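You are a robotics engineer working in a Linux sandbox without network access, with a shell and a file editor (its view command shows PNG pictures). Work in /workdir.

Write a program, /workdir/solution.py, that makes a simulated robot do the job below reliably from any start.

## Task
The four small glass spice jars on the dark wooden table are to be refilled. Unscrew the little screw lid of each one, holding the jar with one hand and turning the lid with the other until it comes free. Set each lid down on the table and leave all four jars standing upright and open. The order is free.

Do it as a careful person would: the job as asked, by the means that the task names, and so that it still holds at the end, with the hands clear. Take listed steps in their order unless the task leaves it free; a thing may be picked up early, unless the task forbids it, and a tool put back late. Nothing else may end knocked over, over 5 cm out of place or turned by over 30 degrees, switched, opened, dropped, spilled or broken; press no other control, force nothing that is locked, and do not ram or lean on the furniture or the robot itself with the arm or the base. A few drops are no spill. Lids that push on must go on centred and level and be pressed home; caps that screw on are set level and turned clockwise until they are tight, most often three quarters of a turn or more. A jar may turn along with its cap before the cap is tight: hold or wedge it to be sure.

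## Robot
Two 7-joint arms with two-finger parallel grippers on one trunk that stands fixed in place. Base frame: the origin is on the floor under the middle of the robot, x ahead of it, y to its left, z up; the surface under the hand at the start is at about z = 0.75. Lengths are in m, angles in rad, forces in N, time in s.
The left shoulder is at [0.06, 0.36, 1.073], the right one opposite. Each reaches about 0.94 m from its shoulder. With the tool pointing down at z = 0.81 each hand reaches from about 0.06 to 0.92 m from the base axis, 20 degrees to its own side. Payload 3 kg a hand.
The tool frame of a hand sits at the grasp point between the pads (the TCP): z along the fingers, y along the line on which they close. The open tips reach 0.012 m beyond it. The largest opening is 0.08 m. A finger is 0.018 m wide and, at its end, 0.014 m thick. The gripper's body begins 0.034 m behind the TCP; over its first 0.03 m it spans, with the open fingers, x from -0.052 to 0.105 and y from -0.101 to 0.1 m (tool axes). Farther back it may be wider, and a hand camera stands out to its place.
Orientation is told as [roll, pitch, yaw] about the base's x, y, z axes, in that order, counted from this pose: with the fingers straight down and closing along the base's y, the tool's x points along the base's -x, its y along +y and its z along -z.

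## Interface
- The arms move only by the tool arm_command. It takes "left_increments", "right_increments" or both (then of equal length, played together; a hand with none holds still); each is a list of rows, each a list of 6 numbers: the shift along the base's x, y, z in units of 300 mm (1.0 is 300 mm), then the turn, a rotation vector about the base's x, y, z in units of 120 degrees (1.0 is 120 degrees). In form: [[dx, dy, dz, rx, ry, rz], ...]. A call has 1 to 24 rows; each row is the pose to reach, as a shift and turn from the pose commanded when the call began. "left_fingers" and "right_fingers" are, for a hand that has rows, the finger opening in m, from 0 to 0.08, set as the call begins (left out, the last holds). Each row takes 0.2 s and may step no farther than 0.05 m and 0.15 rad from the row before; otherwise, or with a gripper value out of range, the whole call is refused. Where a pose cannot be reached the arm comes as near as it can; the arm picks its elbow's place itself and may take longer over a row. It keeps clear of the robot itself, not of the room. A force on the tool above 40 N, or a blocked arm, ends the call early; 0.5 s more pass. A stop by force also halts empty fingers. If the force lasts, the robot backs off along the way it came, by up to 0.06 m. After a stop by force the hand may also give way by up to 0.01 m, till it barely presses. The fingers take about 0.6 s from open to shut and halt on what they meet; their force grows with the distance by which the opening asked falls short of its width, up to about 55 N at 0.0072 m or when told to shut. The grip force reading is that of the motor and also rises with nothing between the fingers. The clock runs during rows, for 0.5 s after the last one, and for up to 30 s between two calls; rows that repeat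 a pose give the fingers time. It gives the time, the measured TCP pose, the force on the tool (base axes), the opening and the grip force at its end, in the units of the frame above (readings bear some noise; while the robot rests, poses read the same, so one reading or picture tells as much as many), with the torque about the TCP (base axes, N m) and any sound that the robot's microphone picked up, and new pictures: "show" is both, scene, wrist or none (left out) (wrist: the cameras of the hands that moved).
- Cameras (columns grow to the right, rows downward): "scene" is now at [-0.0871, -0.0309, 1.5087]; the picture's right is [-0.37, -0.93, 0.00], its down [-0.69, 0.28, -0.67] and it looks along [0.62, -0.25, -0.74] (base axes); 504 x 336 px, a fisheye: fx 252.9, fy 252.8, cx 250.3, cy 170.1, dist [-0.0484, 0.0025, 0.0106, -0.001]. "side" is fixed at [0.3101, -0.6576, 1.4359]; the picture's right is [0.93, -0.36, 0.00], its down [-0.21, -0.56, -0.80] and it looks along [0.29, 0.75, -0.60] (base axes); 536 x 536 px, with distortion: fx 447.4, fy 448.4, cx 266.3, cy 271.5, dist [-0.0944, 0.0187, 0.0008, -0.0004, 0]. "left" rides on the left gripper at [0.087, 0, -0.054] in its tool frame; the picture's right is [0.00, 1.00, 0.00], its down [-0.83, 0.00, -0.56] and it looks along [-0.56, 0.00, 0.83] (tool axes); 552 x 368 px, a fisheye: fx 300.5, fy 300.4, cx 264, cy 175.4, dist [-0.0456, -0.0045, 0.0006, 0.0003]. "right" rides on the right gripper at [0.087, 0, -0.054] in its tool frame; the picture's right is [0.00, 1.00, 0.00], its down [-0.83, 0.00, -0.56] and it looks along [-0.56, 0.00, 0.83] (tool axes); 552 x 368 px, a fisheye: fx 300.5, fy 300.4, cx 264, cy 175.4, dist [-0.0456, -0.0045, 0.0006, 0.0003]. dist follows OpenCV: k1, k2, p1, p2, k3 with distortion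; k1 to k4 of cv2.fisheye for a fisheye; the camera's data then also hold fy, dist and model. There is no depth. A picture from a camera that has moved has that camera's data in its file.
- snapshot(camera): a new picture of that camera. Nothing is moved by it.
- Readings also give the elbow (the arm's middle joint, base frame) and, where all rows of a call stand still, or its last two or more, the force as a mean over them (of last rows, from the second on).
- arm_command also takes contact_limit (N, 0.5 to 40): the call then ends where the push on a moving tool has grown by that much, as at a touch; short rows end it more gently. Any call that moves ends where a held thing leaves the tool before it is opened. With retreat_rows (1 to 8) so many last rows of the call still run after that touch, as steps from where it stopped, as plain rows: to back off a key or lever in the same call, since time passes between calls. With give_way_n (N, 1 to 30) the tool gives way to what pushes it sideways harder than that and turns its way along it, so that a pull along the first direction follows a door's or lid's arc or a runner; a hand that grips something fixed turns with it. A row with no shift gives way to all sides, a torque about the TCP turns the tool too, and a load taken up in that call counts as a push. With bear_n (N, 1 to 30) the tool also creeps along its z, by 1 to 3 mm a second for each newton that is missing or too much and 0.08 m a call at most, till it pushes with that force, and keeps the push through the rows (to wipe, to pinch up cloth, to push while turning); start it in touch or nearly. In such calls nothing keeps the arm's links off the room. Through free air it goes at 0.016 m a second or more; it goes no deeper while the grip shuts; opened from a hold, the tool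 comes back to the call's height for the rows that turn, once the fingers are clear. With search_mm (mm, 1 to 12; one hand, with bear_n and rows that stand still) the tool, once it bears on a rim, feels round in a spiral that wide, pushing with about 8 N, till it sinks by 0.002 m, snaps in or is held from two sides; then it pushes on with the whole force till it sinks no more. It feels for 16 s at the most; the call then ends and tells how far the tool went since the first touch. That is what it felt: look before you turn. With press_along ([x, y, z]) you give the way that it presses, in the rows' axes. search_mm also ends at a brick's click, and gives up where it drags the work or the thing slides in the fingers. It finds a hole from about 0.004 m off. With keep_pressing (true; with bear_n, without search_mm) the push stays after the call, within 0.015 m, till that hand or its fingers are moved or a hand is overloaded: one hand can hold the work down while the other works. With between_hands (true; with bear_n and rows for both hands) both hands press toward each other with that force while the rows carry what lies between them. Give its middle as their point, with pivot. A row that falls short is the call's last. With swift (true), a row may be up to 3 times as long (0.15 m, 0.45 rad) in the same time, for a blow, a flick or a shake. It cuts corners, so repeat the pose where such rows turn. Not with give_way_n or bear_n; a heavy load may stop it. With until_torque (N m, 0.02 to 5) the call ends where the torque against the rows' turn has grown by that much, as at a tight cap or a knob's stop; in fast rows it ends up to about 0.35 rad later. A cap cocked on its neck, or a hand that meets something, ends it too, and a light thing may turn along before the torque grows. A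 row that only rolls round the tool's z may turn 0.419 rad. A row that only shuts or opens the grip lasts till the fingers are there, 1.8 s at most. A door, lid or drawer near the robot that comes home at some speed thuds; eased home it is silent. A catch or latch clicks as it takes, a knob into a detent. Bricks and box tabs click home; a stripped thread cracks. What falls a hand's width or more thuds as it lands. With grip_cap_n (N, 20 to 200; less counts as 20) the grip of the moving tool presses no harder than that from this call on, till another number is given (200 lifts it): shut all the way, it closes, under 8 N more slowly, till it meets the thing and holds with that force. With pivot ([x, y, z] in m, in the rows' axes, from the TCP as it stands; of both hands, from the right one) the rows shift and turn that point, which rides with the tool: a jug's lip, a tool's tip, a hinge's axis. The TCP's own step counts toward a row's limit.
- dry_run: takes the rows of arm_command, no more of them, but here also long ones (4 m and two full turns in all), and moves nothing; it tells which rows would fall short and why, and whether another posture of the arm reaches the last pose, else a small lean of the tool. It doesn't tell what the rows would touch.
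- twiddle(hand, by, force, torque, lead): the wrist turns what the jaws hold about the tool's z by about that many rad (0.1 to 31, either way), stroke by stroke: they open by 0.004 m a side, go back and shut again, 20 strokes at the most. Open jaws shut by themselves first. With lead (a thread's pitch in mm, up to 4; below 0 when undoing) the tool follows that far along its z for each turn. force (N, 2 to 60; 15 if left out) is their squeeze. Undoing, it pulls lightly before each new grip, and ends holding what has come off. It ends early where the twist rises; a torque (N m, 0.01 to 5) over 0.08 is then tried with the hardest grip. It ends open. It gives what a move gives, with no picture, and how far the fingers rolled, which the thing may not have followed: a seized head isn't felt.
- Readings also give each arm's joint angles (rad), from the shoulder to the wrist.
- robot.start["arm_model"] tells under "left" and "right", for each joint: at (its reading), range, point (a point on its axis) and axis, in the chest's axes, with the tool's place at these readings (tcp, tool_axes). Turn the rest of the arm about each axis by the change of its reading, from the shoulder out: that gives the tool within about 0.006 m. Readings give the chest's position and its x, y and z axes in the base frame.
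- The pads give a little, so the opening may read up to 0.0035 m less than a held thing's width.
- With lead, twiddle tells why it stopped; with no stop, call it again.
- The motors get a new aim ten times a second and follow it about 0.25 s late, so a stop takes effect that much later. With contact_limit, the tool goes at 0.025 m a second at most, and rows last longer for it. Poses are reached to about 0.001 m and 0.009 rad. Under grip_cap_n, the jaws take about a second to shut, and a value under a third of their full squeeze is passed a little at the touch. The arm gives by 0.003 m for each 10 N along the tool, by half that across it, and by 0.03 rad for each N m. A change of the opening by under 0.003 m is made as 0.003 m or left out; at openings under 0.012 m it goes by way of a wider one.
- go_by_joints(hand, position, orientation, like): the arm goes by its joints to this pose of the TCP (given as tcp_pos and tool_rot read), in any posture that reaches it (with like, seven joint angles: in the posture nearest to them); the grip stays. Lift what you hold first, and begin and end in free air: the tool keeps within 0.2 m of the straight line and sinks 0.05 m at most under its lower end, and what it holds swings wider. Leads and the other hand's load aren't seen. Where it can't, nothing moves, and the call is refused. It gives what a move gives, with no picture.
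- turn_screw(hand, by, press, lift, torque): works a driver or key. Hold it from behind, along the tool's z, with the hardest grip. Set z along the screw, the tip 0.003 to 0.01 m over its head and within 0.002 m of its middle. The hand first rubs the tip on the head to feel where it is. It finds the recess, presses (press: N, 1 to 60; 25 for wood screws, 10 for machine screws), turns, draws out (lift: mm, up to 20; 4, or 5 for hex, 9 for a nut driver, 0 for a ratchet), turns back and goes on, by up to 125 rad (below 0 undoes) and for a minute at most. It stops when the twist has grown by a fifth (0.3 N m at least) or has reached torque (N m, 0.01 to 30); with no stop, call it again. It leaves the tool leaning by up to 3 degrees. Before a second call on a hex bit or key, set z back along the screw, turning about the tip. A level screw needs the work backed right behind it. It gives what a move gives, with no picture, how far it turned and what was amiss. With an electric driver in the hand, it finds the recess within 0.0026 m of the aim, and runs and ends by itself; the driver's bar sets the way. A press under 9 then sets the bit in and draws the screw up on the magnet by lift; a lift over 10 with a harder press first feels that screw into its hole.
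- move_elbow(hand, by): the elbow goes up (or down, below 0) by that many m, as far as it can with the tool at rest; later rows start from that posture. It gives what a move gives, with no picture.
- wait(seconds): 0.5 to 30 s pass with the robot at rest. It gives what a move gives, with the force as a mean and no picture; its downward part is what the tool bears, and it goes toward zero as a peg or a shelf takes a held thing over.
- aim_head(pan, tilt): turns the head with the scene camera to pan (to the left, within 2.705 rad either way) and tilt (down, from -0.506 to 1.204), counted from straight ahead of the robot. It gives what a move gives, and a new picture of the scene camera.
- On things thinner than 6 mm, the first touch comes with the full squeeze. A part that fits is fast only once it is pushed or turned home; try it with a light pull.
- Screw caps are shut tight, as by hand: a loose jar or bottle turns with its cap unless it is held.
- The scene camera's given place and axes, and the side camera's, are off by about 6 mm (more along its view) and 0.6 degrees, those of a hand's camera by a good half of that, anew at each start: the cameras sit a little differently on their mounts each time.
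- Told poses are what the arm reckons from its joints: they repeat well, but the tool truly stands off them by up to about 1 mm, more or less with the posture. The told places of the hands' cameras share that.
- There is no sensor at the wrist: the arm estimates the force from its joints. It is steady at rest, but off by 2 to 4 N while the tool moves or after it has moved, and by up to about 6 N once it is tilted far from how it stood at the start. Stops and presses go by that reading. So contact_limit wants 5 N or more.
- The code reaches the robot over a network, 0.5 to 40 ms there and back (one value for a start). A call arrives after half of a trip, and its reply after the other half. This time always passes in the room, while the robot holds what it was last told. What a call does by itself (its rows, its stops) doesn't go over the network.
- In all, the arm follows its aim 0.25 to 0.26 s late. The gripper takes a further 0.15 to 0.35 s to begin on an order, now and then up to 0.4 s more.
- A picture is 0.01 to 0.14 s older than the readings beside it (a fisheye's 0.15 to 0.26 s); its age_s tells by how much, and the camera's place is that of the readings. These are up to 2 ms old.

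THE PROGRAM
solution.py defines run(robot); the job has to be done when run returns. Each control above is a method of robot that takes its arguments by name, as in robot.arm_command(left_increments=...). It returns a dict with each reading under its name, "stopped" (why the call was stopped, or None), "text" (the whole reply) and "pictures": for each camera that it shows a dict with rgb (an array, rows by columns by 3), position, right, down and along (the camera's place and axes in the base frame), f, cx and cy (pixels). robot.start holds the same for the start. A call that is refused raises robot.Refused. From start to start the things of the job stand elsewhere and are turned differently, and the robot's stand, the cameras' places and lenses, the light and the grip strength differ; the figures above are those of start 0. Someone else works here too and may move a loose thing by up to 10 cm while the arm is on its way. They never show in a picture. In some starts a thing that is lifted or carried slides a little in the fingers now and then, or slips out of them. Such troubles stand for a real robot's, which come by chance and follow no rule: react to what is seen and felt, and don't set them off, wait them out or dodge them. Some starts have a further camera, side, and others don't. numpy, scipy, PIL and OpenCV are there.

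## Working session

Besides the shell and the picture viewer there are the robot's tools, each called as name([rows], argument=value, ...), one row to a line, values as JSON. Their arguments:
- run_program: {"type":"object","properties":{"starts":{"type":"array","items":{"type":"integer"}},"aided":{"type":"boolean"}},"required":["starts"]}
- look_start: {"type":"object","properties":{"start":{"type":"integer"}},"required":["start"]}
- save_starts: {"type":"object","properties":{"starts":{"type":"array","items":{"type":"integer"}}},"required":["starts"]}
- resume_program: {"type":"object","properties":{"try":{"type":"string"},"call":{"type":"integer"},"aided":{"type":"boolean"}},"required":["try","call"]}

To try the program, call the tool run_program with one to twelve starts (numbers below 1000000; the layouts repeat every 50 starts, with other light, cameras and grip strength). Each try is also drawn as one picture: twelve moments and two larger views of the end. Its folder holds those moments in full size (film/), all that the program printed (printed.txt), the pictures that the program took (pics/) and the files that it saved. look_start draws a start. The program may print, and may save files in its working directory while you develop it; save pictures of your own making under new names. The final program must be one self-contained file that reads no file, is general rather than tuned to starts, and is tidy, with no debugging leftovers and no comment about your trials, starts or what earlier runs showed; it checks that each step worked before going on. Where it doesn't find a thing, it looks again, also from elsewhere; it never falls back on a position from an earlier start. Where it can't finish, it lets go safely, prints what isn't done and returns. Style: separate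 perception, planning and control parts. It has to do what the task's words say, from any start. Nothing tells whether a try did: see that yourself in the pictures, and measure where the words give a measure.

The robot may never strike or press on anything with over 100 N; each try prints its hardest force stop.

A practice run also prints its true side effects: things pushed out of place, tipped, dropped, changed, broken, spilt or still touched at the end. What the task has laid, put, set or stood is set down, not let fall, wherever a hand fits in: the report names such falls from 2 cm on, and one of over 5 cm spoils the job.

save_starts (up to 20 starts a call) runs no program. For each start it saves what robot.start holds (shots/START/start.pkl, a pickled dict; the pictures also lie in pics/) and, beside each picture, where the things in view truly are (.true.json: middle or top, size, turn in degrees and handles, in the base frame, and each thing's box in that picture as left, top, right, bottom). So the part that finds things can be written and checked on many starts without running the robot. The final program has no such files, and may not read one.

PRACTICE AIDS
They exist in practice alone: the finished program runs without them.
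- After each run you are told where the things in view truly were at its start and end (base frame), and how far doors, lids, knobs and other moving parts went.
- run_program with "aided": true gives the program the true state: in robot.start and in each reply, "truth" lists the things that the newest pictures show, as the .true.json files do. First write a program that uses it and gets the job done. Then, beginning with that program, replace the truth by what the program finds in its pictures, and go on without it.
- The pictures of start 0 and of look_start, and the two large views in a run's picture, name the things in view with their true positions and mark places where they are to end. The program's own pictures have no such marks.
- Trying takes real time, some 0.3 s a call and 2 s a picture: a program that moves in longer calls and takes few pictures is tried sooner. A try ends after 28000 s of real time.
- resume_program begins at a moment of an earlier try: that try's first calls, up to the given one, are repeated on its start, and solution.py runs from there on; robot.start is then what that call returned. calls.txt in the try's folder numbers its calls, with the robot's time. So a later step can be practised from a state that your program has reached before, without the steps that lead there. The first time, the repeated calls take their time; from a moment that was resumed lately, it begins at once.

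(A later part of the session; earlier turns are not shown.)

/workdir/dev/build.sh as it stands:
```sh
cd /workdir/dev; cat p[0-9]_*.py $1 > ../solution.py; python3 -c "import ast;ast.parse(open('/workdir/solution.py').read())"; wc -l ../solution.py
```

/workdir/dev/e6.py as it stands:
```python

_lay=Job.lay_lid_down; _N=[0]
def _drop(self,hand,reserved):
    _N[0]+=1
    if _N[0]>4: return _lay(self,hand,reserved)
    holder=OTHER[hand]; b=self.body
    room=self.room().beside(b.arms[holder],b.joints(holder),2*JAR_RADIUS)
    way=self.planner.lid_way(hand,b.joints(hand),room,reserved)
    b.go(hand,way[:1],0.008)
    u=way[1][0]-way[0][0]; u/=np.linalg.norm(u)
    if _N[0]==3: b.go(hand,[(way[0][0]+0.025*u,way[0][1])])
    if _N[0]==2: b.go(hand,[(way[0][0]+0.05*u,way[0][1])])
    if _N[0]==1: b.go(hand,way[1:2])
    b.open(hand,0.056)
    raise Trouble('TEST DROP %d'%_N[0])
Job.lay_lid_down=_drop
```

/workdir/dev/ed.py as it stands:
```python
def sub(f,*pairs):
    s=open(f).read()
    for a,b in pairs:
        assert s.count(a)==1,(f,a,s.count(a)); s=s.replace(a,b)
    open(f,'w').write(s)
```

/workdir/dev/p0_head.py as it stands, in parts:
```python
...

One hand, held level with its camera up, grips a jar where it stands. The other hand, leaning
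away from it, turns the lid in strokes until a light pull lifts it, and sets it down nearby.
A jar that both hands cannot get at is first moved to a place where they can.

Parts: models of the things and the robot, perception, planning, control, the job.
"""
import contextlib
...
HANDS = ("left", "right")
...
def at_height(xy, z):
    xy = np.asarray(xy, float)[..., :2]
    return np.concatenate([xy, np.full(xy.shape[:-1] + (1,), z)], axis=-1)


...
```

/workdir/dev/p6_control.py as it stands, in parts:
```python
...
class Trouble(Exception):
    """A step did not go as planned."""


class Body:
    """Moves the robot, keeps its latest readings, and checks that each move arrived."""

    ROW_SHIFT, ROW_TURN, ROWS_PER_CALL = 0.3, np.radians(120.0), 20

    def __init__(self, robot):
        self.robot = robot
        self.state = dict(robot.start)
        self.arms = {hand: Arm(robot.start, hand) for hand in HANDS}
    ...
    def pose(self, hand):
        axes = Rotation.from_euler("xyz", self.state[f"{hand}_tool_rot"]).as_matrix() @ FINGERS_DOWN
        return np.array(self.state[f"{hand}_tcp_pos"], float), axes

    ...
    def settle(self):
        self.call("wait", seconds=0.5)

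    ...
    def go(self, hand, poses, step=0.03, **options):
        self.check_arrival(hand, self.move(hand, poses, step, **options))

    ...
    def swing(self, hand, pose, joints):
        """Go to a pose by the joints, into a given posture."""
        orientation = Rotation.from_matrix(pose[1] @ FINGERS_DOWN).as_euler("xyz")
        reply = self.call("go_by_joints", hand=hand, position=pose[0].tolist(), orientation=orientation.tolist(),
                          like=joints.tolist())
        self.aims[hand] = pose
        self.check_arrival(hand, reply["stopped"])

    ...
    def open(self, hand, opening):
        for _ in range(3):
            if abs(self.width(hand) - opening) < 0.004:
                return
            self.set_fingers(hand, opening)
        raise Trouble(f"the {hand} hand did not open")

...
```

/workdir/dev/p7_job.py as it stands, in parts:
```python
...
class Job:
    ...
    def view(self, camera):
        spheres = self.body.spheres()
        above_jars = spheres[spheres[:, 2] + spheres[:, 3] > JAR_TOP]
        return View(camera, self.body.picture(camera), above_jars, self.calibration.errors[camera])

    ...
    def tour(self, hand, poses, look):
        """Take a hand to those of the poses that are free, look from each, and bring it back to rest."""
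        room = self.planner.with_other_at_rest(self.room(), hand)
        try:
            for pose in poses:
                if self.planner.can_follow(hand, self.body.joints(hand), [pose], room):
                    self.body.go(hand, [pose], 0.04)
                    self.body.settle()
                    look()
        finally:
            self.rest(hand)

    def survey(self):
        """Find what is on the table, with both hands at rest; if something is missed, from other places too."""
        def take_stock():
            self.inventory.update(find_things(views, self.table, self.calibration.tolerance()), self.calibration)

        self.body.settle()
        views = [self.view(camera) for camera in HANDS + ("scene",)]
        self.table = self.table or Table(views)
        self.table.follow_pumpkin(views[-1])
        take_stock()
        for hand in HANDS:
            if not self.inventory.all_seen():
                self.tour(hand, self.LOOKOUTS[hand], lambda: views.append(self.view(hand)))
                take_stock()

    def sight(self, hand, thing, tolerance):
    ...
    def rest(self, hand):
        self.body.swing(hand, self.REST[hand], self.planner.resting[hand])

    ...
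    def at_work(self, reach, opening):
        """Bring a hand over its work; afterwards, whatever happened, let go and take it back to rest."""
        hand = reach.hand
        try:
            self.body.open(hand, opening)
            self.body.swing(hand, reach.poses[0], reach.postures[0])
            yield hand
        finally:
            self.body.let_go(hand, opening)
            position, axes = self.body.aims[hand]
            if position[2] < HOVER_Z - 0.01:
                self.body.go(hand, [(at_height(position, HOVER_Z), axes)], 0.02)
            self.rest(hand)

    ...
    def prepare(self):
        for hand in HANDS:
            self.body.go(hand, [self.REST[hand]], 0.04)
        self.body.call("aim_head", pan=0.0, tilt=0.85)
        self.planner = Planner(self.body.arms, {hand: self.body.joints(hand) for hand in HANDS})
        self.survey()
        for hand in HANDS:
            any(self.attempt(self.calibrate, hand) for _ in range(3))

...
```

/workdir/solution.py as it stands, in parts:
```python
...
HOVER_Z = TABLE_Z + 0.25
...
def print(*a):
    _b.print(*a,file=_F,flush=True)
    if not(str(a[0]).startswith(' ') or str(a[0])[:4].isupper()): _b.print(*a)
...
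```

```bash
cd /workdir; f=$(grep -l "40 N" -r --include=trace.txt runs); for x in $f; do echo $x; grep -B8 -A4 "stopped in row 1.*40 N" $x | cut -c1-190; done
```

```text
runs/016_start226/trace.txt
    t=186.3 unscrew arm r p=[0.4388, -0.3602, 0.8495] F=[-0.6, -1.1, 0.0] Tz=-0.03 w=0.0561 oF=[8.8, 3.0, -2.7] ow=0.0421  
    t=188.0 unscrew arm r p=[0.4391, -0.3606, 0.8498] F=[-0.5, -0.4, -0.1] Tz=-0.09 w=0.0384 oF=[7.8, 3.3, -2.2] ow=0.0421  
    t=191.5 unscrew arm r p=[0.4389, -0.3609, 0.8506] F=[1.0, -0.4, -1.7] Tz=-0.08 w=0.0384 oF=[6.9, 4.3, -1.6] ow=0.0421  
    t=192.6 lid_lifts arm r p=[0.4383, -0.3607, 0.8539] F=[3.1, -2.7, -10.9] Tz=-0.15 w=0.0384 oF=[4.5, 7.4, 5.0] ow=0.0421  
    t=193.4 lid_lifts arm r p=[0.4385, -0.3603, 0.8509] F=[2.5, -1.3, -4.4] Tz=0.01 w=0.0384 oF=[5.6, 5.4, -0.3] ow=0.0421  
LID_LIFTS False
    t=195.9 unscrew arm r p=[0.4385, -0.3602, 0.8496] F=[0.6, 1.3, 0.3] Tz=0.01 w=0.0564 oF=[7.3, 4.3, -1.8] ow=0.0421  
    t=198.7 unscrew arm r p=[0.4383, -0.3604, 0.8502] F=[-0.7, -1.4, -0.9] Tz=-0.04 w=0.0564 oF=[7.8, 2.7, -2.6] ow=0.0421  
    t=199.7 unscrew arm r p=[0.4386, -0.3605, 0.8504] F=[-0.5, -1.4, -1.4] Tz=-0.12 w=0.0483 oF=[7.3, 3.1, -3.3] ow=0.0421 stopped in row 1 (right hand): the force on the tool passed its lim
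    t=201.2 unscrew arm r p=[0.4387, -0.3606, 0.8505] F=[-0.5, -1.2, 0.1] Tz=-0.23 w=0.0384 oF=[5.9, 3.2, -3.6] ow=0.0421  
    t=203.9 unscrew arm r p=[0.4386, -0.3611, 0.8513] F=[-2.4, -0.8, 0.4] Tz=-0.12 w=0.0384 oF=[7.3, 1.9, -3.6] ow=0.0421  
    t=205.0 lid_lifts arm r p=[0.4385, -0.3608, 0.8543] F=[-1.5, -2.8, -8.3] Tz=-0.1 w=0.0384 oF=[6.9, 4.6, 2.2] ow=0.0421  
    t=205.8 lid_lifts arm r p=[0.4385, -0.3608, 0.8514] F=[-2.5, -1.4, -1.4] Tz=-0.03 w=0.0384 oF=[8.2, 4.4, -3.1] ow=0.0421  
runs/013_start120/trace.txt
    t=194.7 lid_lifts arm l p=[0.4021, 0.1804, 0.8529] F=[1.2, 3.0, -10.6] Tz=0.08 w=0.038 oF=[-0.4, -2.3, 7.5] ow=0.0413  
    t=195.4 lid_lifts arm l p=[0.4018, 0.1803, 0.8508] F=[-0.2, 4.6, -1.4] Tz=0.19 w=0.038 oF=[0.0, -2.1, 2.3] ow=0.0413  
LID_LIFTS False
    t=196.4 unscrew arm l p=[0.402, 0.1799, 0.8511] F=[-1.1, 1.3, -0.1] Tz=0.17 w=0.0558 oF=[-0.1, -0.6, 2.5] ow=0.0413  
    t=199.1 unscrew arm l p=[0.4024, 0.1794, 0.8502] F=[-1.3, -0.9, 0.6] Tz=0.07 w=0.0558 oF=[-0.6, 1.0, 1.8] ow=0.0413  
    t=200.7 unscrew arm l p=[0.4022, 0.1797, 0.8504] F=[-0.7, -1.3, -0.8] Tz=0.12 w=0.0383 oF=[-0.1, 1.6, 2.3] ow=0.0413  
    t=203.4 unscrew arm l p=[0.4022, 0.1801, 0.8514] F=[1.0, 2.8, -0.5] Tz=0.14 w=0.0383 oF=[0.0, -2.3, 3.6] ow=0.0413  
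    t=204.5 lid_lifts arm l p=[0.4019, 0.1809, 0.8531] F=[1.5, 1.9, -8.4] Tz=0.1 w=0.0383 oF=[0.2, 0.1, 6.0] ow=0.0413  
    t=205.4 lid_lifts arm l p=[0.4016, 0.1801, 0.8512] F=[0.7, 1.2, 1.0] Tz=0.12 w=0.0383 oF=[0.7, 0.0, 0.4] ow=0.0413 stopped in row 1 (left hand): the force on the tool passed its limit at
    t=206.5 open_jar arm l p=[0.4015, 0.1801, 0.8512] F=[0.5, -0.2, 1.2] Tz=0.11 w=0.0442 oF=[0.8, 0.7, -1.4] ow=0.0413  
    t=207.6 open_jar arm l p=[0.4016, 0.1802, 0.8512] F=[0.4, -0.1, 1.2] Tz=0.11 w=0.0561 oF=[0.8, 0.5, -1.5] ow=0.0413  
    t=209.8 open_jar arm l p=[0.4021, 0.1807, 1.0006] F=[0.4, 0.1, 0.1] Tz=0.18 w=0.0561 oF=[0.9, 1.2, -2.1] ow=0.0413  
    t=212.8 rest go_ l p=[0.4003, 0.3298, 1.23] F=[0.2, -0.5, -0.9] Tz=-0.07 w=0.0561 oF=[1.7, 0.4, -2.6] ow=0.0413  
    t=213.9 open_jar arm r p=[0.3999, 0.1797, 0.8137] F=[1.7, 0.5, -2.4] Tz=0.29 w=0.0472 oF=[0.4, -0.4, -0.9] ow=0.0561  
    t=215.0 open_jar arm r p=[0.3999, 0.1797, 0.8137] F=[1.7, 0.4, -2.4] Tz=0.3 w=0.0703 oF=[0.4, -0.5, -1.0] ow=0.0561  
    t=217.5 open_jar arm r p=[0.4001, 0.1793, 1.0005] F=[1.1, 1.1, -1.4] Tz=0.01 w=0.0703 oF=[1.2, -0.4, -0.3] ow=0.0561  
    t=220.9 rest go_ r p=[0.3998, -0.3303, 1.2308] F=[0.2, -0.2, -1.0] Tz=0.03 w=0.0703 oF=[-0.6, 0.0, 0.7] ow=0.0561  
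Looking again, because the left hand did not arrive: stopped in row 1 (left hand): the force on the tool passed its limit at 40 N (the readings are from after the stop); the commanded pose i
    truth [('s', [0.353, 0.042, 0.8], 0), ('s', [0.401, 0.18, 0.8], 0), ('s', [0.623, 0.147, 0.8], 0), ('s', [0.503, -0.093, 0.8], 0), ('l', [0.401, 0.18, 0.847], 0)]
SURVEY t=222 S[0.624, 0.146]3:1.93 S[0.503, -0.094]3:1.85 O[0.352, 0.043]3:1.03 S[0.402, 0.18]3:1.55 L[0.439, 0.06]2:0.76
OPEN_JAR [0.402, 0.18] holder right 0.0
    t=226.8 open_jar go_ r p=[0.366, 0.1802, 0.9996] F=[1.0, 1.0, -2.6] Tz=0.08 w=0.0703 oF=[-0.5, -0.6, 0.0] ow=0.0561  
```

```bash
cd /workdir; for d in runs/01[2-6]_*; do grep -H "Looking again\|Stopped\|Not done" $d/printed.txt | cut -c1-170; done; ls runs | wc -l
```

```text
runs/012_start114/printed.txt:Looking again, because the right hand did not arrive: stopped in row 6 (right hand): the held thing left the tool; the commanded pose is now
runs/013_start105/printed.txt:Looking again, because TEST DROP 1.
runs/013_start105/printed.txt:Looking again, because TEST DROP 2.
runs/013_start105/printed.txt:Looking again, because TEST DROP 3.
runs/013_start105/printed.txt:Looking again, because TEST DROP 4.
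runs/013_start106/printed.txt:Looking again, because TEST DROP 1.
runs/013_start106/printed.txt:Looking again, because the right camera shows no lid at [ 0.506 -0.142].
runs/013_start106/printed.txt:Looking again, because the left camera shows no lid at [ 0.502 -0.146].
runs/013_start106/printed.txt:Looking again, because the left camera shows no lid at [ 0.502 -0.146].
runs/013_start106/printed.txt:Looking again, because the left camera shows no lid at [ 0.502 -0.146].
runs/013_start106/printed.txt:Looking again, because the left camera shows no lid at [ 0.503 -0.146].
runs/013_start106/printed.txt:Looking again, because TEST DROP 2.
runs/013_start106/printed.txt:Looking again, because the right camera shows no lid at [ 0.604 -0.2  ].
runs/013_start106/printed.txt:Looking again, because the left camera shows no lid at [ 0.603 -0.205].
runs/013_start106/printed.txt:Looking again, because the left camera shows no lid at [ 0.602 -0.205].
runs/013_start106/printed.txt:Looking again, because the left camera shows no lid at [ 0.602 -0.205].
runs/013_start106/printed.txt:Looking again, because the left camera shows no lid at [ 0.602 -0.205].
runs/013_start106/printed.txt:Looking again, because the right camera shows no lid at [ 0.506 -0.145].
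runs/013_start106/printed.txt:Looking again, because the left camera shows no lid at [ 0.502 -0.146].
runs/013_start106/printed.txt:Looking again, because the left camera shows no lid at [ 0.503 -0.146].
runs/013_start106/printed.txt:Looking again, because the left camera shows no lid at [ 0.503 -0.146].
runs/013_start106/printed.txt:Looking again, because the left camera shows no lid at [ 0.503 -0.147].
runs/013_start106/printed.txt:Looking again, because TEST DROP 3.
runs/013_start106/printed.txt:Looking again, because TEST DROP 4.
runs/013_start106/printed.txt:Looking again, because the left camera shows no shut jar at [ 0.458 -0.167].
runs/013_start106/printed.txt:Looking again, because the right camera shows no shut jar at [ 0.454 -0.16 ].
runs/013_start106/printed.txt:Looking again, because the right camera shows no shut jar at [ 0.458 -0.164].
runs/013_start106/printed.txt:Looking again, because the right camera shows no shut jar at [ 0.458 -0.163].
runs/013_start106/printed.txt:Not done: the shut jar at x = 0.45, y = -0.16 has not been opened; the lid at x = 0.60, y = -0.20 lies where it fell; the lid at x = 0.51, y
runs/013_start120/printed.txt:Looking again, because TEST DROP 1.
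runs/013_start120/printed.txt:Looking again, because the left hand did not arrive: stopped in row 1 (left hand): the force on the tool passed its limit at 40 N (the readi
runs/013_start120/printed.txt:Looking again, because TEST DROP 2.
runs/013_start120/printed.txt:Looking again, because the left camera shows no lid at [0.453 0.178].
runs/013_start120/printed.txt:Looking again, because the left camera shows no lid at [0.453 0.178].
runs/013_start120/printed.txt:Looking again, because the right camera shows no lid at [0.452 0.178].
runs/013_start120/printed.txt:Looking again, because the right camera shows no lid at [0.452 0.178].
runs/013_start120/printed.txt:Looking again, because the right camera shows no lid at [0.452 0.178].
runs/013_start120/printed.txt:Looking again, because TEST DROP 3.
runs/013_start120/printed.txt:Looking again, because TEST DROP 4.
runs/013_start120/printed.txt:Not done: the lid at x = 0.45, y = 0.18 lies where it fell.
runs/014_start109/printed.txt:Looking again, because the right hand did not arrive: stopped in row 4 (right hand): the held thing left the tool; the commanded pose is now
runs/014_start115/printed.txt:Looking again, because the left hand did not arrive: stopped in row 7 (left hand): the held thing left the tool; the commanded pose is now t
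runs/014_start117/printed.txt:Looking again, because the left hand did not arrive: stopped in row 9 (left hand): the held thing left the tool; the commanded pose is now t
runs/014_start117/printed.txt:Looking again, because the right hand did not arrive: stopped in row 13 (right hand): the force on the tool changed by as much as was asked;
runs/014_start117/printed.txt:Looking again, because the right hand did not arrive: stopped in row 13 (right hand): the force on the tool changed by as much as was asked;
runs/014_start117/printed.txt:Looking again, because there is no place for the lid.
runs/014_start117/printed.txt:Not done: the shut jar at x = 0.50, y = 0.38 is no longer seen.
runs/014_start118/printed.txt:Looking again, because the left hand did not arrive: stopped in row 6 (left hand): the held thing left the tool; the commanded pose is now t
runs/014_start118/printed.txt:Looking again, because the lid slid out of the left hand.
runs/014_start118/printed.txt:Looking again, because the right camera does not show the shut jar at x = 0.57, y = 0.12.
runs/014_start134/printed.txt:Looking again, because the right hand did not arrive: stopped in row 13 (right hand): the held thing left the tool; the commanded pose is no
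runs/015_start109/printed.txt:Not done: x.
runs/015_start114/printed.txt:Not done: x.
runs/015_start118/printed.txt:Not done: x.
runs/015_start134/printed.txt:Not done: x.
runs/016_start118/printed.txt:Looking again, because the lid slid out of the left hand.
57
```

```bash
cd /workdir/dev; mkdir -p bak2; cp p*.py bak2/; cat > /tmp/e.py <<'EOF'
from ed import sub
sub('p0_head.py',('''One hand, held level with its camera up, grips a jar where it stands. The other hand, leaning
away from it, turns the lid in strokes until a light pull lifts it, and sets it down nearby.
A jar that both hands cannot get at is first moved to a place where they can.
''','''One hand, held level with its camera up, grips a jar where it stands. The other hand, leaning
away from it, turns the lid in strokes until a light pull lifts it, and sets it down nearby.
A jar that both hands cannot get at is first carried, just above the table, to a place where
they can, and is put back at the end. The table is surveyed after every step, so that a thing
that was moved is found again, and a lid that fell is taken up and set down properly.
'''))
sub('p6_control.py',('''    """A step did not go as planned."""

''','''    """A step did not go as planned."""


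def persistently(step, *arguments):
    """Do a step that is safe to repeat, up to three times if it is cut short."""
    for _ in range(2):
        with contextlib.suppress(Trouble):
            return step(*arguments)
    return step(*arguments)

'''))
sub('p7_job.py',
('''                self.tour(hand, self.LOOKOUTS[hand], lambda: views.append(self.view(hand)))''',
 '''                persistently(self.tour, hand, self.LOOKOUTS[hand], lambda: views.append(self.view(hand)))'''),
('''        self.body.swing(hand, self.REST[hand], self.planner.resting[hand])''',
 '''        persistently(self.body.swing, hand, self.REST[hand], self.planner.resting[hand])'''),
('''                self.body.go(hand, [(at_height(position, HOVER_Z), axes)], 0.02)''',
 '''                persistently(self.body.go, hand, [(at_height(position, HOVER_Z), axes)], 0.02)'''),
('''            self.body.go(hand, [self.REST[hand]], 0.04)''',
 '''            persistently(self.body.go, hand, [self.REST[hand]], 0.04)'''),
('''        self.body.settle()
        views = [self.view(camera) for camera in HANDS + ("scene",)]''',
 '''        for hand in HANDS:
            if not np.allclose(self.body.pose(hand)[0], self.REST[hand][0], atol=0.01):
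                self.rest(hand)
        self.body.settle()
        views = [self.view(camera) for camera in HANDS + ("scene",)]'''))
EOF
PYTHONPATH=. python3 /tmp/e.py; sh build.sh; python3 -m pyflakes ../solution.py; python3 -m pycodestyle --max-line-length=120 ../solution.py | head; awk 'length>120' ../solution.py | head; python3 - <<'EOF'
import ast,re,collections
s=open('/workdir/solution.py').read()
t=ast.parse(s)
names=set()
for n in ast.walk(t):
    if isinstance(n,(ast.FunctionDef,ast.ClassDef)): names.add(n.name)
    if isinstance(n,ast.Name) and isinstance(n.ctx,ast.Store): names.add(n.id)
    if isinstance(n,ast.Attribute) and isinstance(n.ctx,ast.Store): names.add(n.attr)
    if isinstance(n,ast.alias): names.add(n.asname or n.name)
    if isinstance(n,ast.arg): names.add(n.arg)
c=collections.Counter(re.findall(r'\w+',s))
print([n for n in names if c[n]<2])
L=s.split('\n')
for i,l in enumerate(L):
    if re.match(r'(def |class |@|# ====)',l) and i>2 and not L[i-1].startswith(('@','#')) and not (L[i-1]=='' and L[i-2]=='' and L[i-3]!=''): print(i+1,repr(L[i-3:i+1]))
EOF
```

```text
1579 ../solution.py
['run', '__str__']
22 ['from scipy import ndimage, optimize', 'from scipy.spatial.transform import Rotation', '', '# ======================================================================================']
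259 ['# Perception', '# ======================================================================================', '', 'class View:']
1161 ['# Control', '# ======================================================================================', '', 'class Trouble(Exception):']
1309 ['# The job', '# ======================================================================================', '', 'class Job:']
python3.13: No module named pyflakes
python3.13: No module named pycodestyle
```

```bash
cd /workdir/dev; sh build.sh "dbg.py e6.py"
```

```text
1640 ../solution.py
```

run_program(starts=[106,120,112,123], aided=true)

```text
start 106: the program ran to its end; ended at 803 s after 495 calls; force stops 0; side effects: spice jar/cap on the floor; picture: runs/017_start106/film.png
truly, at the start (base frame, m): spice jar middle [0.478, -0.248, 0.8], turned 129.0 degrees; spice jar middle [0.455, -0.158, 0.8], turned 0.0 degrees; spice jar middle [0.553, 0.025, 0.8], turned -32.0 degrees; spice jar middle [0.571, -0.242, 0.8], turned -5.0 degrees; lid middle [0.553, 0.025, 0.844], turned -32.0 degrees; lid middle [0.478, -0.248, 0.844], turned 129.0 degrees; lid middle [0.455, -0.158, 0.844], turned 0.0 degrees; lid middle [0.571, -0.242, 0.844], turned -5.0 degrees; walnut middle [0.831, 0.044, 0.772], turned -91.0 degrees
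truly, at the end (base frame, m): spice jar middle [0.476, -0.246, 0.8], turned 133.0 degrees; spice jar middle [0.478, -0.145, 0.8], turned -1.0 degrees; spice jar middle [0.553, 0.025, 0.8], turned -34.0 degrees; spice jar middle [0.571, -0.242, 0.8], turned -5.0 degrees; pumpkin middle [0.425, 0.5, 0.837], turned -83.0 degrees
Looking again, because TEST DROP 1.
Looking again, because TEST DROP 2.
Looking again, because TEST DROP 3.
Looking again, because TEST DROP 4.
Looking again, because the right hand did not arrive: stopped in row 7 (right hand): the force on the tool changed by as much as was asked; the commanded pose now lies on the row's line, as far along as the tool got.
Looking again, because the right hand did not arrive: stopped in row 7 (right hand): the force on the tool changed by as much as was asked; the commanded pose now lies on the row's line, as far along as the tool got.
Looking again, because the right hand did not arrive: stopped in row 6 (right hand): the force on the tool changed by as much as was asked; the commanded pose now lies on the row's line, as far along as the tool got.
Not done: 1 of the lids could not be found; the lid at x = 0.76, y = 0.21 lies where it fell.

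start 120: the program ran to its end; ended at 542 s after 349 calls; force stops 0; side effects: none; picture: runs/017_start120/film.png
truly, at the start (base frame, m): spice jar middle [0.353, 0.042, 0.8], turned 37.0 degrees; spice jar middle [0.402, 0.18, 0.8], turned -45.0 degrees; spice jar middle [0.623, 0.147, 0.8], turned 21.0 degrees; spice jar middle [0.503, -0.093, 0.8], turned 178.0 degrees; lid middle [0.402, 0.18, 0.844], turned -45.0 degrees; lid middle [0.503, -0.093, 0.844], turned 178.0 degrees; lid middle [0.623, 0.147, 0.844], turned 21.0 degrees; lid middle [0.353, 0.042, 0.844], turned 37.0 degrees; walnut middle [0.819, -0.136, 0.771], turned 174.0 degrees; walnut middle [0.826, -0.184, 0.771], turned 24.0 degrees; pumpkin middle [0.532, 0.479, 0.837], turned -96.0 degrees; walnut middle [0.828, -0.054, 0.772], turned -103.0 degrees; walnut middle [0.859, -0.11, 0.771], turned 23.0 degrees; walnut middle [0.873, -0.158, 0.771], turned -176.0 degrees; walnut middle [0.869, -0.061, 0.771], turned -176.0 degrees; walnut middle [0.853, -0.015, 0.771], turned -84.0 degrees
truly, at the end (base frame, m): spice jar middle [0.355, 0.039, 0.8], turned 39.0 degrees; spice jar middle [0.403, 0.182, 0.8], turned -41.0 degrees; spice jar middle [0.624, 0.146, 0.8], turned 24.0 degrees; spice jar middle [0.502, -0.094, 0.8], turned 177.0 degrees
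Looking again, because TEST DROP 1.
Looking again, because the left camera does not show the lid at x = 0.46, y = 0.05.
Looking again, because the right camera does not show the lid at x = 0.46, y = 0.05.
Looking again, because the right camera does not show the lid at x = 0.46, y = 0.05.
Looking again, because TEST DROP 2.
Looking again, because TEST DROP 3.
Looking again, because TEST DROP 4.
All four jars stand open, and their lids lie on the table.

start 112: the program ran to its end; ended at 675 s after 425 calls; force stops 0; side effects: none; picture: runs/017_start112/film.png
truly, at the start (base frame, m): spice jar middle [0.598, 0.118, 0.8], turned 40.0 degrees; spice jar middle [0.446, -0.025, 0.8], turned 179.0 degrees; spice jar middle [0.636, 0.252, 0.8], turned 179.0 degrees; spice jar middle [0.705, -0.227, 0.8], turned 156.0 degrees; lid middle [0.636, 0.252, 0.844], turned 179.0 degrees; lid middle [0.446, -0.025, 0.844], turned 179.0 degrees; lid middle [0.598, 0.118, 0.844], turned 40.0 degrees; lid middle [0.705, -0.227, 0.844], turned 156.0 degrees; pumpkin middle [0.531, 0.478, 0.837], turned -90.0 degrees; quince middle [0.874, 0.331, 0.797], turned -157.0 degrees; quince middle [0.875, 0.235, 0.795], turned -173.0 degrees; quince middle [0.875, 0.425, 0.797], turned -55.0 degrees; quince crate middle [0.921, 0.378, 0.8], turned -90.0 degrees; quince middle [0.875, 0.522, 0.797], turned 117.0 degrees; quince middle [0.967, 0.331, 0.799], turned 46.0 degrees; quince middle [0.968, 0.234, 0.797], turned -21.0 degrees
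truly, at the end (base frame, m): spice jar middle [0.598, 0.118, 0.8], turned 40.0 degrees; spice jar middle [0.446, -0.025, 0.8], turned 178.0 degrees; spice jar middle [0.634, 0.251, 0.8], turned 179.0 degrees; spice jar middle [0.704, -0.227, 0.8], turned 151.0 degrees
Looking again, because TEST DROP 1.
Looking again, because TEST DROP 2.
Looking again, because TEST DROP 3.
Looking again, because TEST DROP 4.
All four jars stand open, and their lids lie on the table.

start 123: the program ran to its end; ended at 591 s after 372 calls; force stops 0; side effects: none; picture: runs/017_start123/film.png
truly, at the start (base frame, m): spice jar middle [0.408, 0.082, 0.8], turned -146.0 degrees; spice jar middle [0.489, -0.278, 0.8], turned -80.0 degrees; spice jar middle [0.801, -0.215, 0.8], turned 77.0 degrees; spice jar middle [0.661, -0.272, 0.8], turned 67.0 degrees; lid middle [0.489, -0.278, 0.844], turned -80.0 degrees; lid middle [0.408, 0.082, 0.844], turned -146.0 degrees; lid middle [0.661, -0.272, 0.844], turned 67.0 degrees; lid middle [0.801, -0.215, 0.844], turned 77.0 degrees
truly, at the end (base frame, m): spice jar middle [0.408, 0.082, 0.8], turned -145.0 degrees; spice jar middle [0.489, -0.278, 0.8], turned -80.0 degrees; spice jar middle [0.798, -0.215, 0.8], turned 77.0 degrees; spice jar middle [0.662, -0.273, 0.8], turned 67.0 degrees
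Looking again, because TEST DROP 1.
Looking again, because TEST DROP 2.
Looking again, because TEST DROP 3.
Looking again, because TEST DROP 4.
All four jars stand open, and their lids lie on the table.
```

View /workdir/runs/017_start106/film.png

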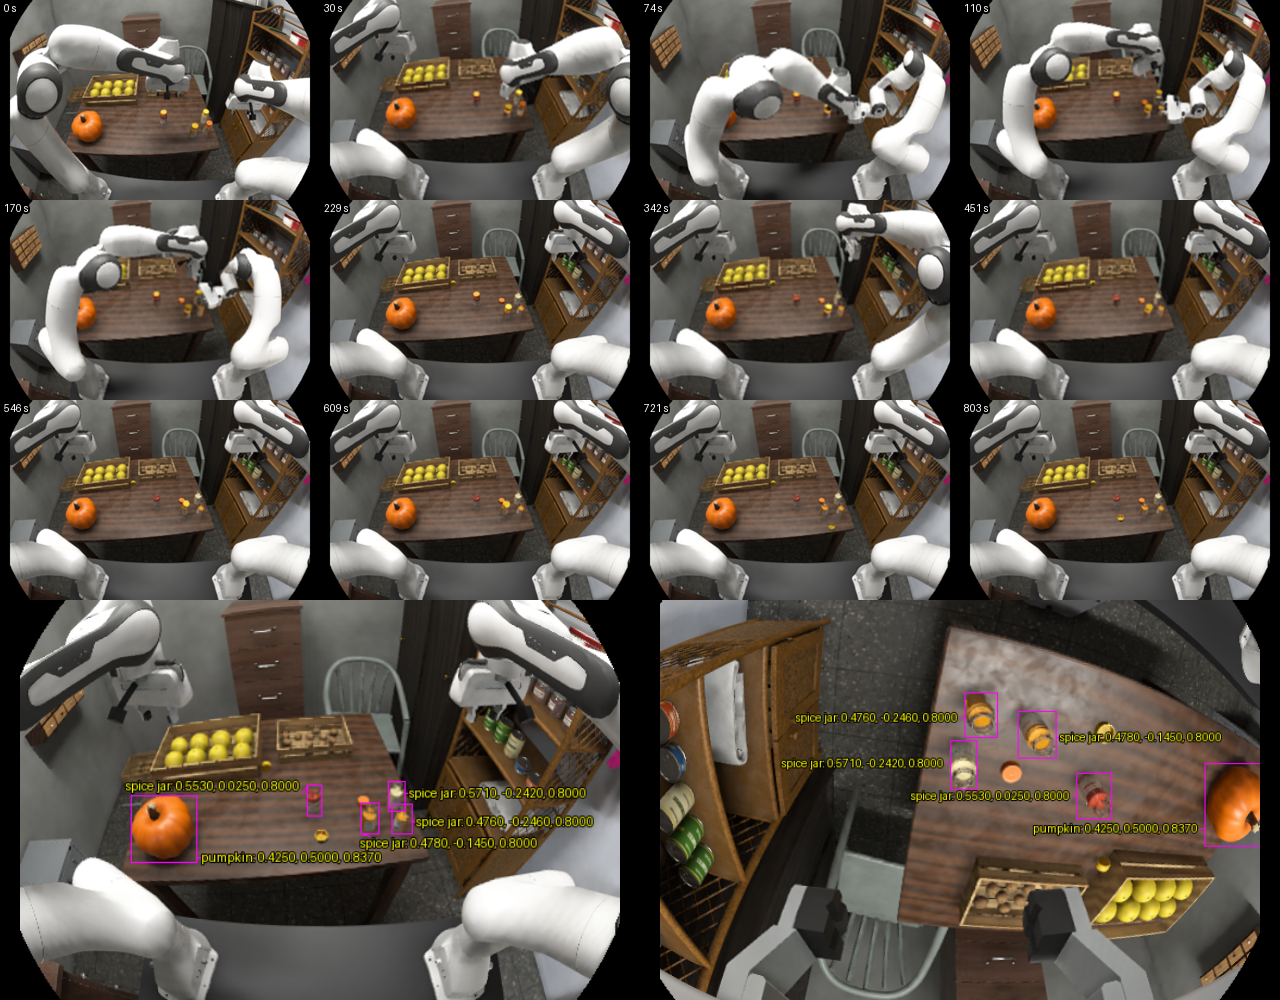

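```bash
cd /workdir; grep -v "^    t=" runs/017_start106/trace.txt | grep -v LID_LIFTS | cut -c1-260 | tail -60; grep "changed by as much" runs/017_start106/trace.txt | grep transfer | cut -c1-150
```

```text
SIGHT right shut jar [0.4518, -0.1614] d=[-2.9, -0.4] q=0.67
SIGHT right shut jar [0.4573, -0.1618] d=[2.6, -0.8] q=0.75
SIGHT right shut jar [0.4593, -0.1572] d=[4.7, 3.8] q=0.71
    truth [('s', [0.478, -0.248, 0.8], 0), ('s', [0.455, -0.158, 0.8], 0), ('s', [0.553, 0.025, 0.8], 0), ('s', [0.571, -0.242, 0.8], 0), ('l', [0.478, -0.248, 0.844], 0), ('l', [0.455, -0.158, 0.844], 0), ('l', [0.571, -0.242, 0.844], 0)]
SURVEY t=38 P[[0.43, 0.5, 0.11]] S[0.553, 0.024]3:2.01 S[0.571, -0.244]3:1.57 S[0.455, -0.159]3:1.55 S[0.478, -0.25]3:1.26
OPEN_JAR [0.478, -0.25] holder right 80.0
SIGHT right shut jar [0.4773, -0.25] d=[-0.2, -0.5] q=0.51
SIGHT right shut jar [0.4782, -0.2481] d=[0.8, 1.9] q=0.57
SIGHT right shut jar [0.4784, -0.2501] d=[0.2, -2.0] q=0.62
Looking again, because TEST DROP 1.
    truth [('s', [0.476, -0.246, 0.8], 0), ('s', [0.455, -0.158, 0.8], 0), ('s', [0.553, 0.025, 0.8], 0), ('s', [0.571, -0.242, 0.8], 0), ('l', [0.455, -0.158, 0.844], 0), ('l', [0.571, -0.242, 0.844], 0)]
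SURVEY t=122 P[[0.43, 0.5, 0.11]] S[0.553, 0.025]3:1.97 S[0.571, -0.244]3:1.59 S[0.455, -0.159]3:1.24 O[0.476, -0.248]3:1.07 L[0.559, -0.159]2:0.84
TRANSFER right lid lift 0.007 [0.559, -0.159] -> [0.58, -0.14] z-axis [-0.26, -0.22, -0.94]
SIGHT right lid [0.5606, -0.1588] d=[1.3, 0.2] q=0.63
    truth [('s', [0.476, -0.246, 0.8], 0), ('s', [0.455, -0.158, 0.8], 0), ('s', [0.553, 0.025, 0.8], 0), ('s', [0.571, -0.242, 0.8], 0), ('l', [0.455, -0.158, 0.844], 0), ('l', [0.571, -0.242, 0.844], 0)]
SURVEY t=149 P[[0.43, 0.5, 0.11]] S[0.553, 0.025]3:1.93 S[0.571, -0.244]3:1.58 S[0.455, -0.159]3:1.35 O[0.476, -0.248]3:1.08 L[0.579, -0.14]2:0.82
OPEN_JAR [0.571, -0.244] holder right 100.0
SIGHT right shut jar [0.5709, -0.2441] d=[-0.4, -0.1] q=0.71
SIGHT right shut jar [0.5708, -0.2422] d=[-0.1, 1.9] q=0.79
SIGHT right shut jar [0.5718, -0.2438] d=[1.0, -1.6] q=0.81
Looking again, because TEST DROP 2.
    truth [('s', [0.476, -0.246, 0.8], 0), ('s', [0.455, -0.158, 0.8], 0), ('s', [0.553, 0.025, 0.8], 0), ('s', [0.571, -0.242, 0.8], 0), ('l', [0.455, -0.158, 0.844], 0)]
SURVEY t=229 P[[0.43, 0.5, 0.11]] S[0.553, 0.024]3:1.89 O[0.571, -0.243]3:1.04 S[0.455, -0.159]3:1.40 O[0.477, -0.248]3:1.06 L[0.58, -0.141]3:1.32 L[0.757, 0.215]2:1.09
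OPEN_JAR [0.553, 0.024] holder left -80.0
SIGHT left shut jar [0.5534, 0.0216] d=[0.6, -2.7] q=0.91
SIGHT left shut jar [0.5529, 0.0222] d=[-0.5, 0.6] q=0.92
SIGHT left shut jar [0.5518, 0.0219] d=[-1.1, -0.3] q=0.80
Looking again, because TEST DROP 3.
    truth [('s', [0.476, -0.246, 0.8], 0), ('s', [0.455, -0.158, 0.8], 0), ('s', [0.553, 0.025, 0.8], 0), ('s', [0.571, -0.242, 0.8], 0), ('l', [0.455, -0.158, 0.844], 0)]
SURVEY t=345 P[[0.43, 0.5, 0.11]] O[0.552, 0.024]7:1.19 O[0.571, -0.244]6:1.20 S[0.455, -0.159]6:1.90 O[0.476, -0.248]6:1.22 L[0.58, -0.14]6:1.66 L[0.757, 0.211]4:1.94
OPEN_JAR [0.455, -0.159] holder left -70.0
SIGHT left shut jar [0.4558, -0.162] d=[1.3, -3.4] q=0.77
SIGHT left shut jar [0.4559, -0.1612] d=[0.0, 0.8] q=0.69
SIGHT left shut jar [0.455, -0.1614] d=[-0.9, -0.2] q=0.71
Looking again, because TEST DROP 4.
    truth [('s', [0.476, -0.246, 0.8], 0), ('s', [0.456, -0.159, 0.8], 0), ('s', [0.553, 0.025, 0.8], 0), ('s', [0.571, -0.242, 0.8], 0), ('l', [0.449, -0.162, 0.852], 34)]
SURVEY t=451 P[[0.43, 0.5, 0.11]] O[0.552, 0.025]7:1.15 O[0.571, -0.244]6:1.16 S[0.455, -0.161]4:1.90 O[0.476, -0.248]6:1.21 L[0.58, -0.14]6:1.67 L[0.757, 0.212]4:1.95
OPEN_JAR [0.455, -0.161] holder left -20.0
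Looking again, because the right hand did not arrive: stopped in row 7 (right hand): the force on the tool changed by as much as was asked; the commanded pose now lies on the row's line, as far along as the tool got.
    truth [('s', [0.476, -0.246, 0.8], 0), ('s', [0.455, -0.16, 0.8], 0), ('s', [0.553, 0.025, 0.8], 0), ('s', [0.571, -0.242, 0.8], 0), ('l', [0.447, -0.165, 0.852], 41)]
SURVEY t=515 P[[0.43, 0.5, 0.11]] O[0.552, 0.024]7:1.12 O[0.571, -0.244]6:1.19 S[0.455, -0.161]4:1.94 O[0.476, -0.248]6:1.25 L[0.58, -0.141]7:1.66 L[0.757, 0.211]4:1.89
TRANSFER right shut jar lift 0.007 [0.455, -0.161] -> [0.481, -0.146] z-axis [0.32, -0.12, -0.94]
    truth [('s', [0.476, -0.246, 0.8], 0), ('s', [0.479, -0.144, 0.8], 0), ('s', [0.553, 0.025, 0.8], 0), ('s', [0.571, -0.242, 0.8], 0), ('l', [0.475, -0.145, 0.853], 26)]
SURVEY t=569 P[[0.43, 0.5, 0.11]] O[0.553, 0.025]7:1.13 O[0.57, -0.243]6:1.13 S[0.481, -0.146]6:1.68 O[0.477, -0.248]6:1.20 L[0.58, -0.14]6:1.71 L[0.757, 0.211]4:1.90
OPEN_JAR [0.481, -0.146] holder left -30.0
Looking again, because the right hand did not arrive: stopped in row 7 (right hand): the force on the tool changed by as much as was asked; the commanded pose now lies on the row's line, as far along as the tool got.
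    truth [('s', [0.476, -0.246, 0.8], 0), ('s', [0.479, -0.144, 0.8], 0), ('s', [0.553, 0.025, 0.8], 0), ('s', [0.571, -0.242, 0.8], 0), ('l', [0.472, -0.148, 0.852], 38)]
SURVEY t=633 P[[0.43, 0.5, 0.11]] O[0.552, 0.025]7:1.13 O[0.57, -0.244]6:1.17 S[0.481, -0.146]6:1.67 O[0.476, -0.248]6:1.19 L[0.58, -0.141]7:1.69 L[0.756, 0.211]4:1.94
OPEN_JAR [0.481, -0.146] holder left -10.0
Looking again, because the right hand did not arrive: stopped in row 6 (right hand): the force on the tool changed by as much as was asked; the commanded pose now lies on the row's line, as far along as the tool got.
    truth [('s', [0.476, -0.246, 0.8], 0), ('s', [0.478, -0.145, 0.8], 0), ('s', [0.553, 0.025, 0.8], 0), ('s', [0.571, -0.242, 0.8], 0), ('l', [0.471, -0.149, 0.852], 39)]
SURVEY t=696 P[[0.43, 0.5, 0.11]] O[0.552, 0.024]7:1.17 O[0.57, -0.244]6:1.16 S[0.481, -0.146]6:1.70 O[0.476, -0.248]6:1.19 L[0.58, -0.14]6:1.69 L[0.757, 0.212]4:1.91
TRANSFER right shut jar lift 0.007 [0.481, -0.146] -> [0.455, -0.131] z-axis [0.0, 0.0, -1.0]
    truth [('s', [0.476, -0.246, 0.8], 0), ('s', [0.478, -0.145, 0.8], 0), ('s', [0.553, 0.025, 0.8], 0), ('s', [0.571, -0.242, 0.8], 0)]
SURVEY t=745 P[[0.43, 0.5, 0.11]] O[0.552, 0.024]7:1.20 O[0.571, -0.244]6:1.16 O[0.478, -0.145]7:1.50 O[0.476, -0.248]6:1.23 L[0.58, -0.141]7:1.71 L[0.757, 0.211]4:1.85 L[0.375, -0.181]5:2.20
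TRANSFER right lid lift 0.007 [0.375, -0.181] -> [0.44, 0.0] z-axis [0.0, 0.0, -1.0]
SIGHT right lid [0.3776, -0.1812] d=[2.9, 0.2] q=0.58
    truth [('s', [0.476, -0.246, 0.8], 0), ('s', [0.478, -0.145, 0.8], 0), ('s', [0.553, 0.025, 0.8], 0), ('s', [0.571, -0.242, 0.8], 0)]
SURVEY t=802 P[[0.43, 0.5, 0.11]] O[0.554, 0.025]7:1.15 O[0.571, -0.245]6:1.08 O[0.478, -0.145]7:1.48 O[0.476, -0.248]6:1.22 L[0.58, -0.141]7:1.70 L[0.757, 0.211]4:1.92 L[0.439, -0.0]7:1.62
Not done: 1 of the lids could not be found; the lid at x = 0.76, y = 0.21 lies where it fell.
```

```bash
cd /workdir/dev; sh build.sh; grep -n "truth\|pickle\|open(\|TEST" ../solution.py; md5sum ../solution.py
```

```text
1579 ../solution.py
1252:    def open(self, hand, opening):
1262:            self.open(hand, self.width(hand) + 0.006)
1263:        self.open(hand, opening)
1401:            self.body.open(hand, opening)
1445:            self.body.open(hand, LID_OPENING)
6bcd2ec90acf4a448e0dcad5075fb17e  ../solution.py
```

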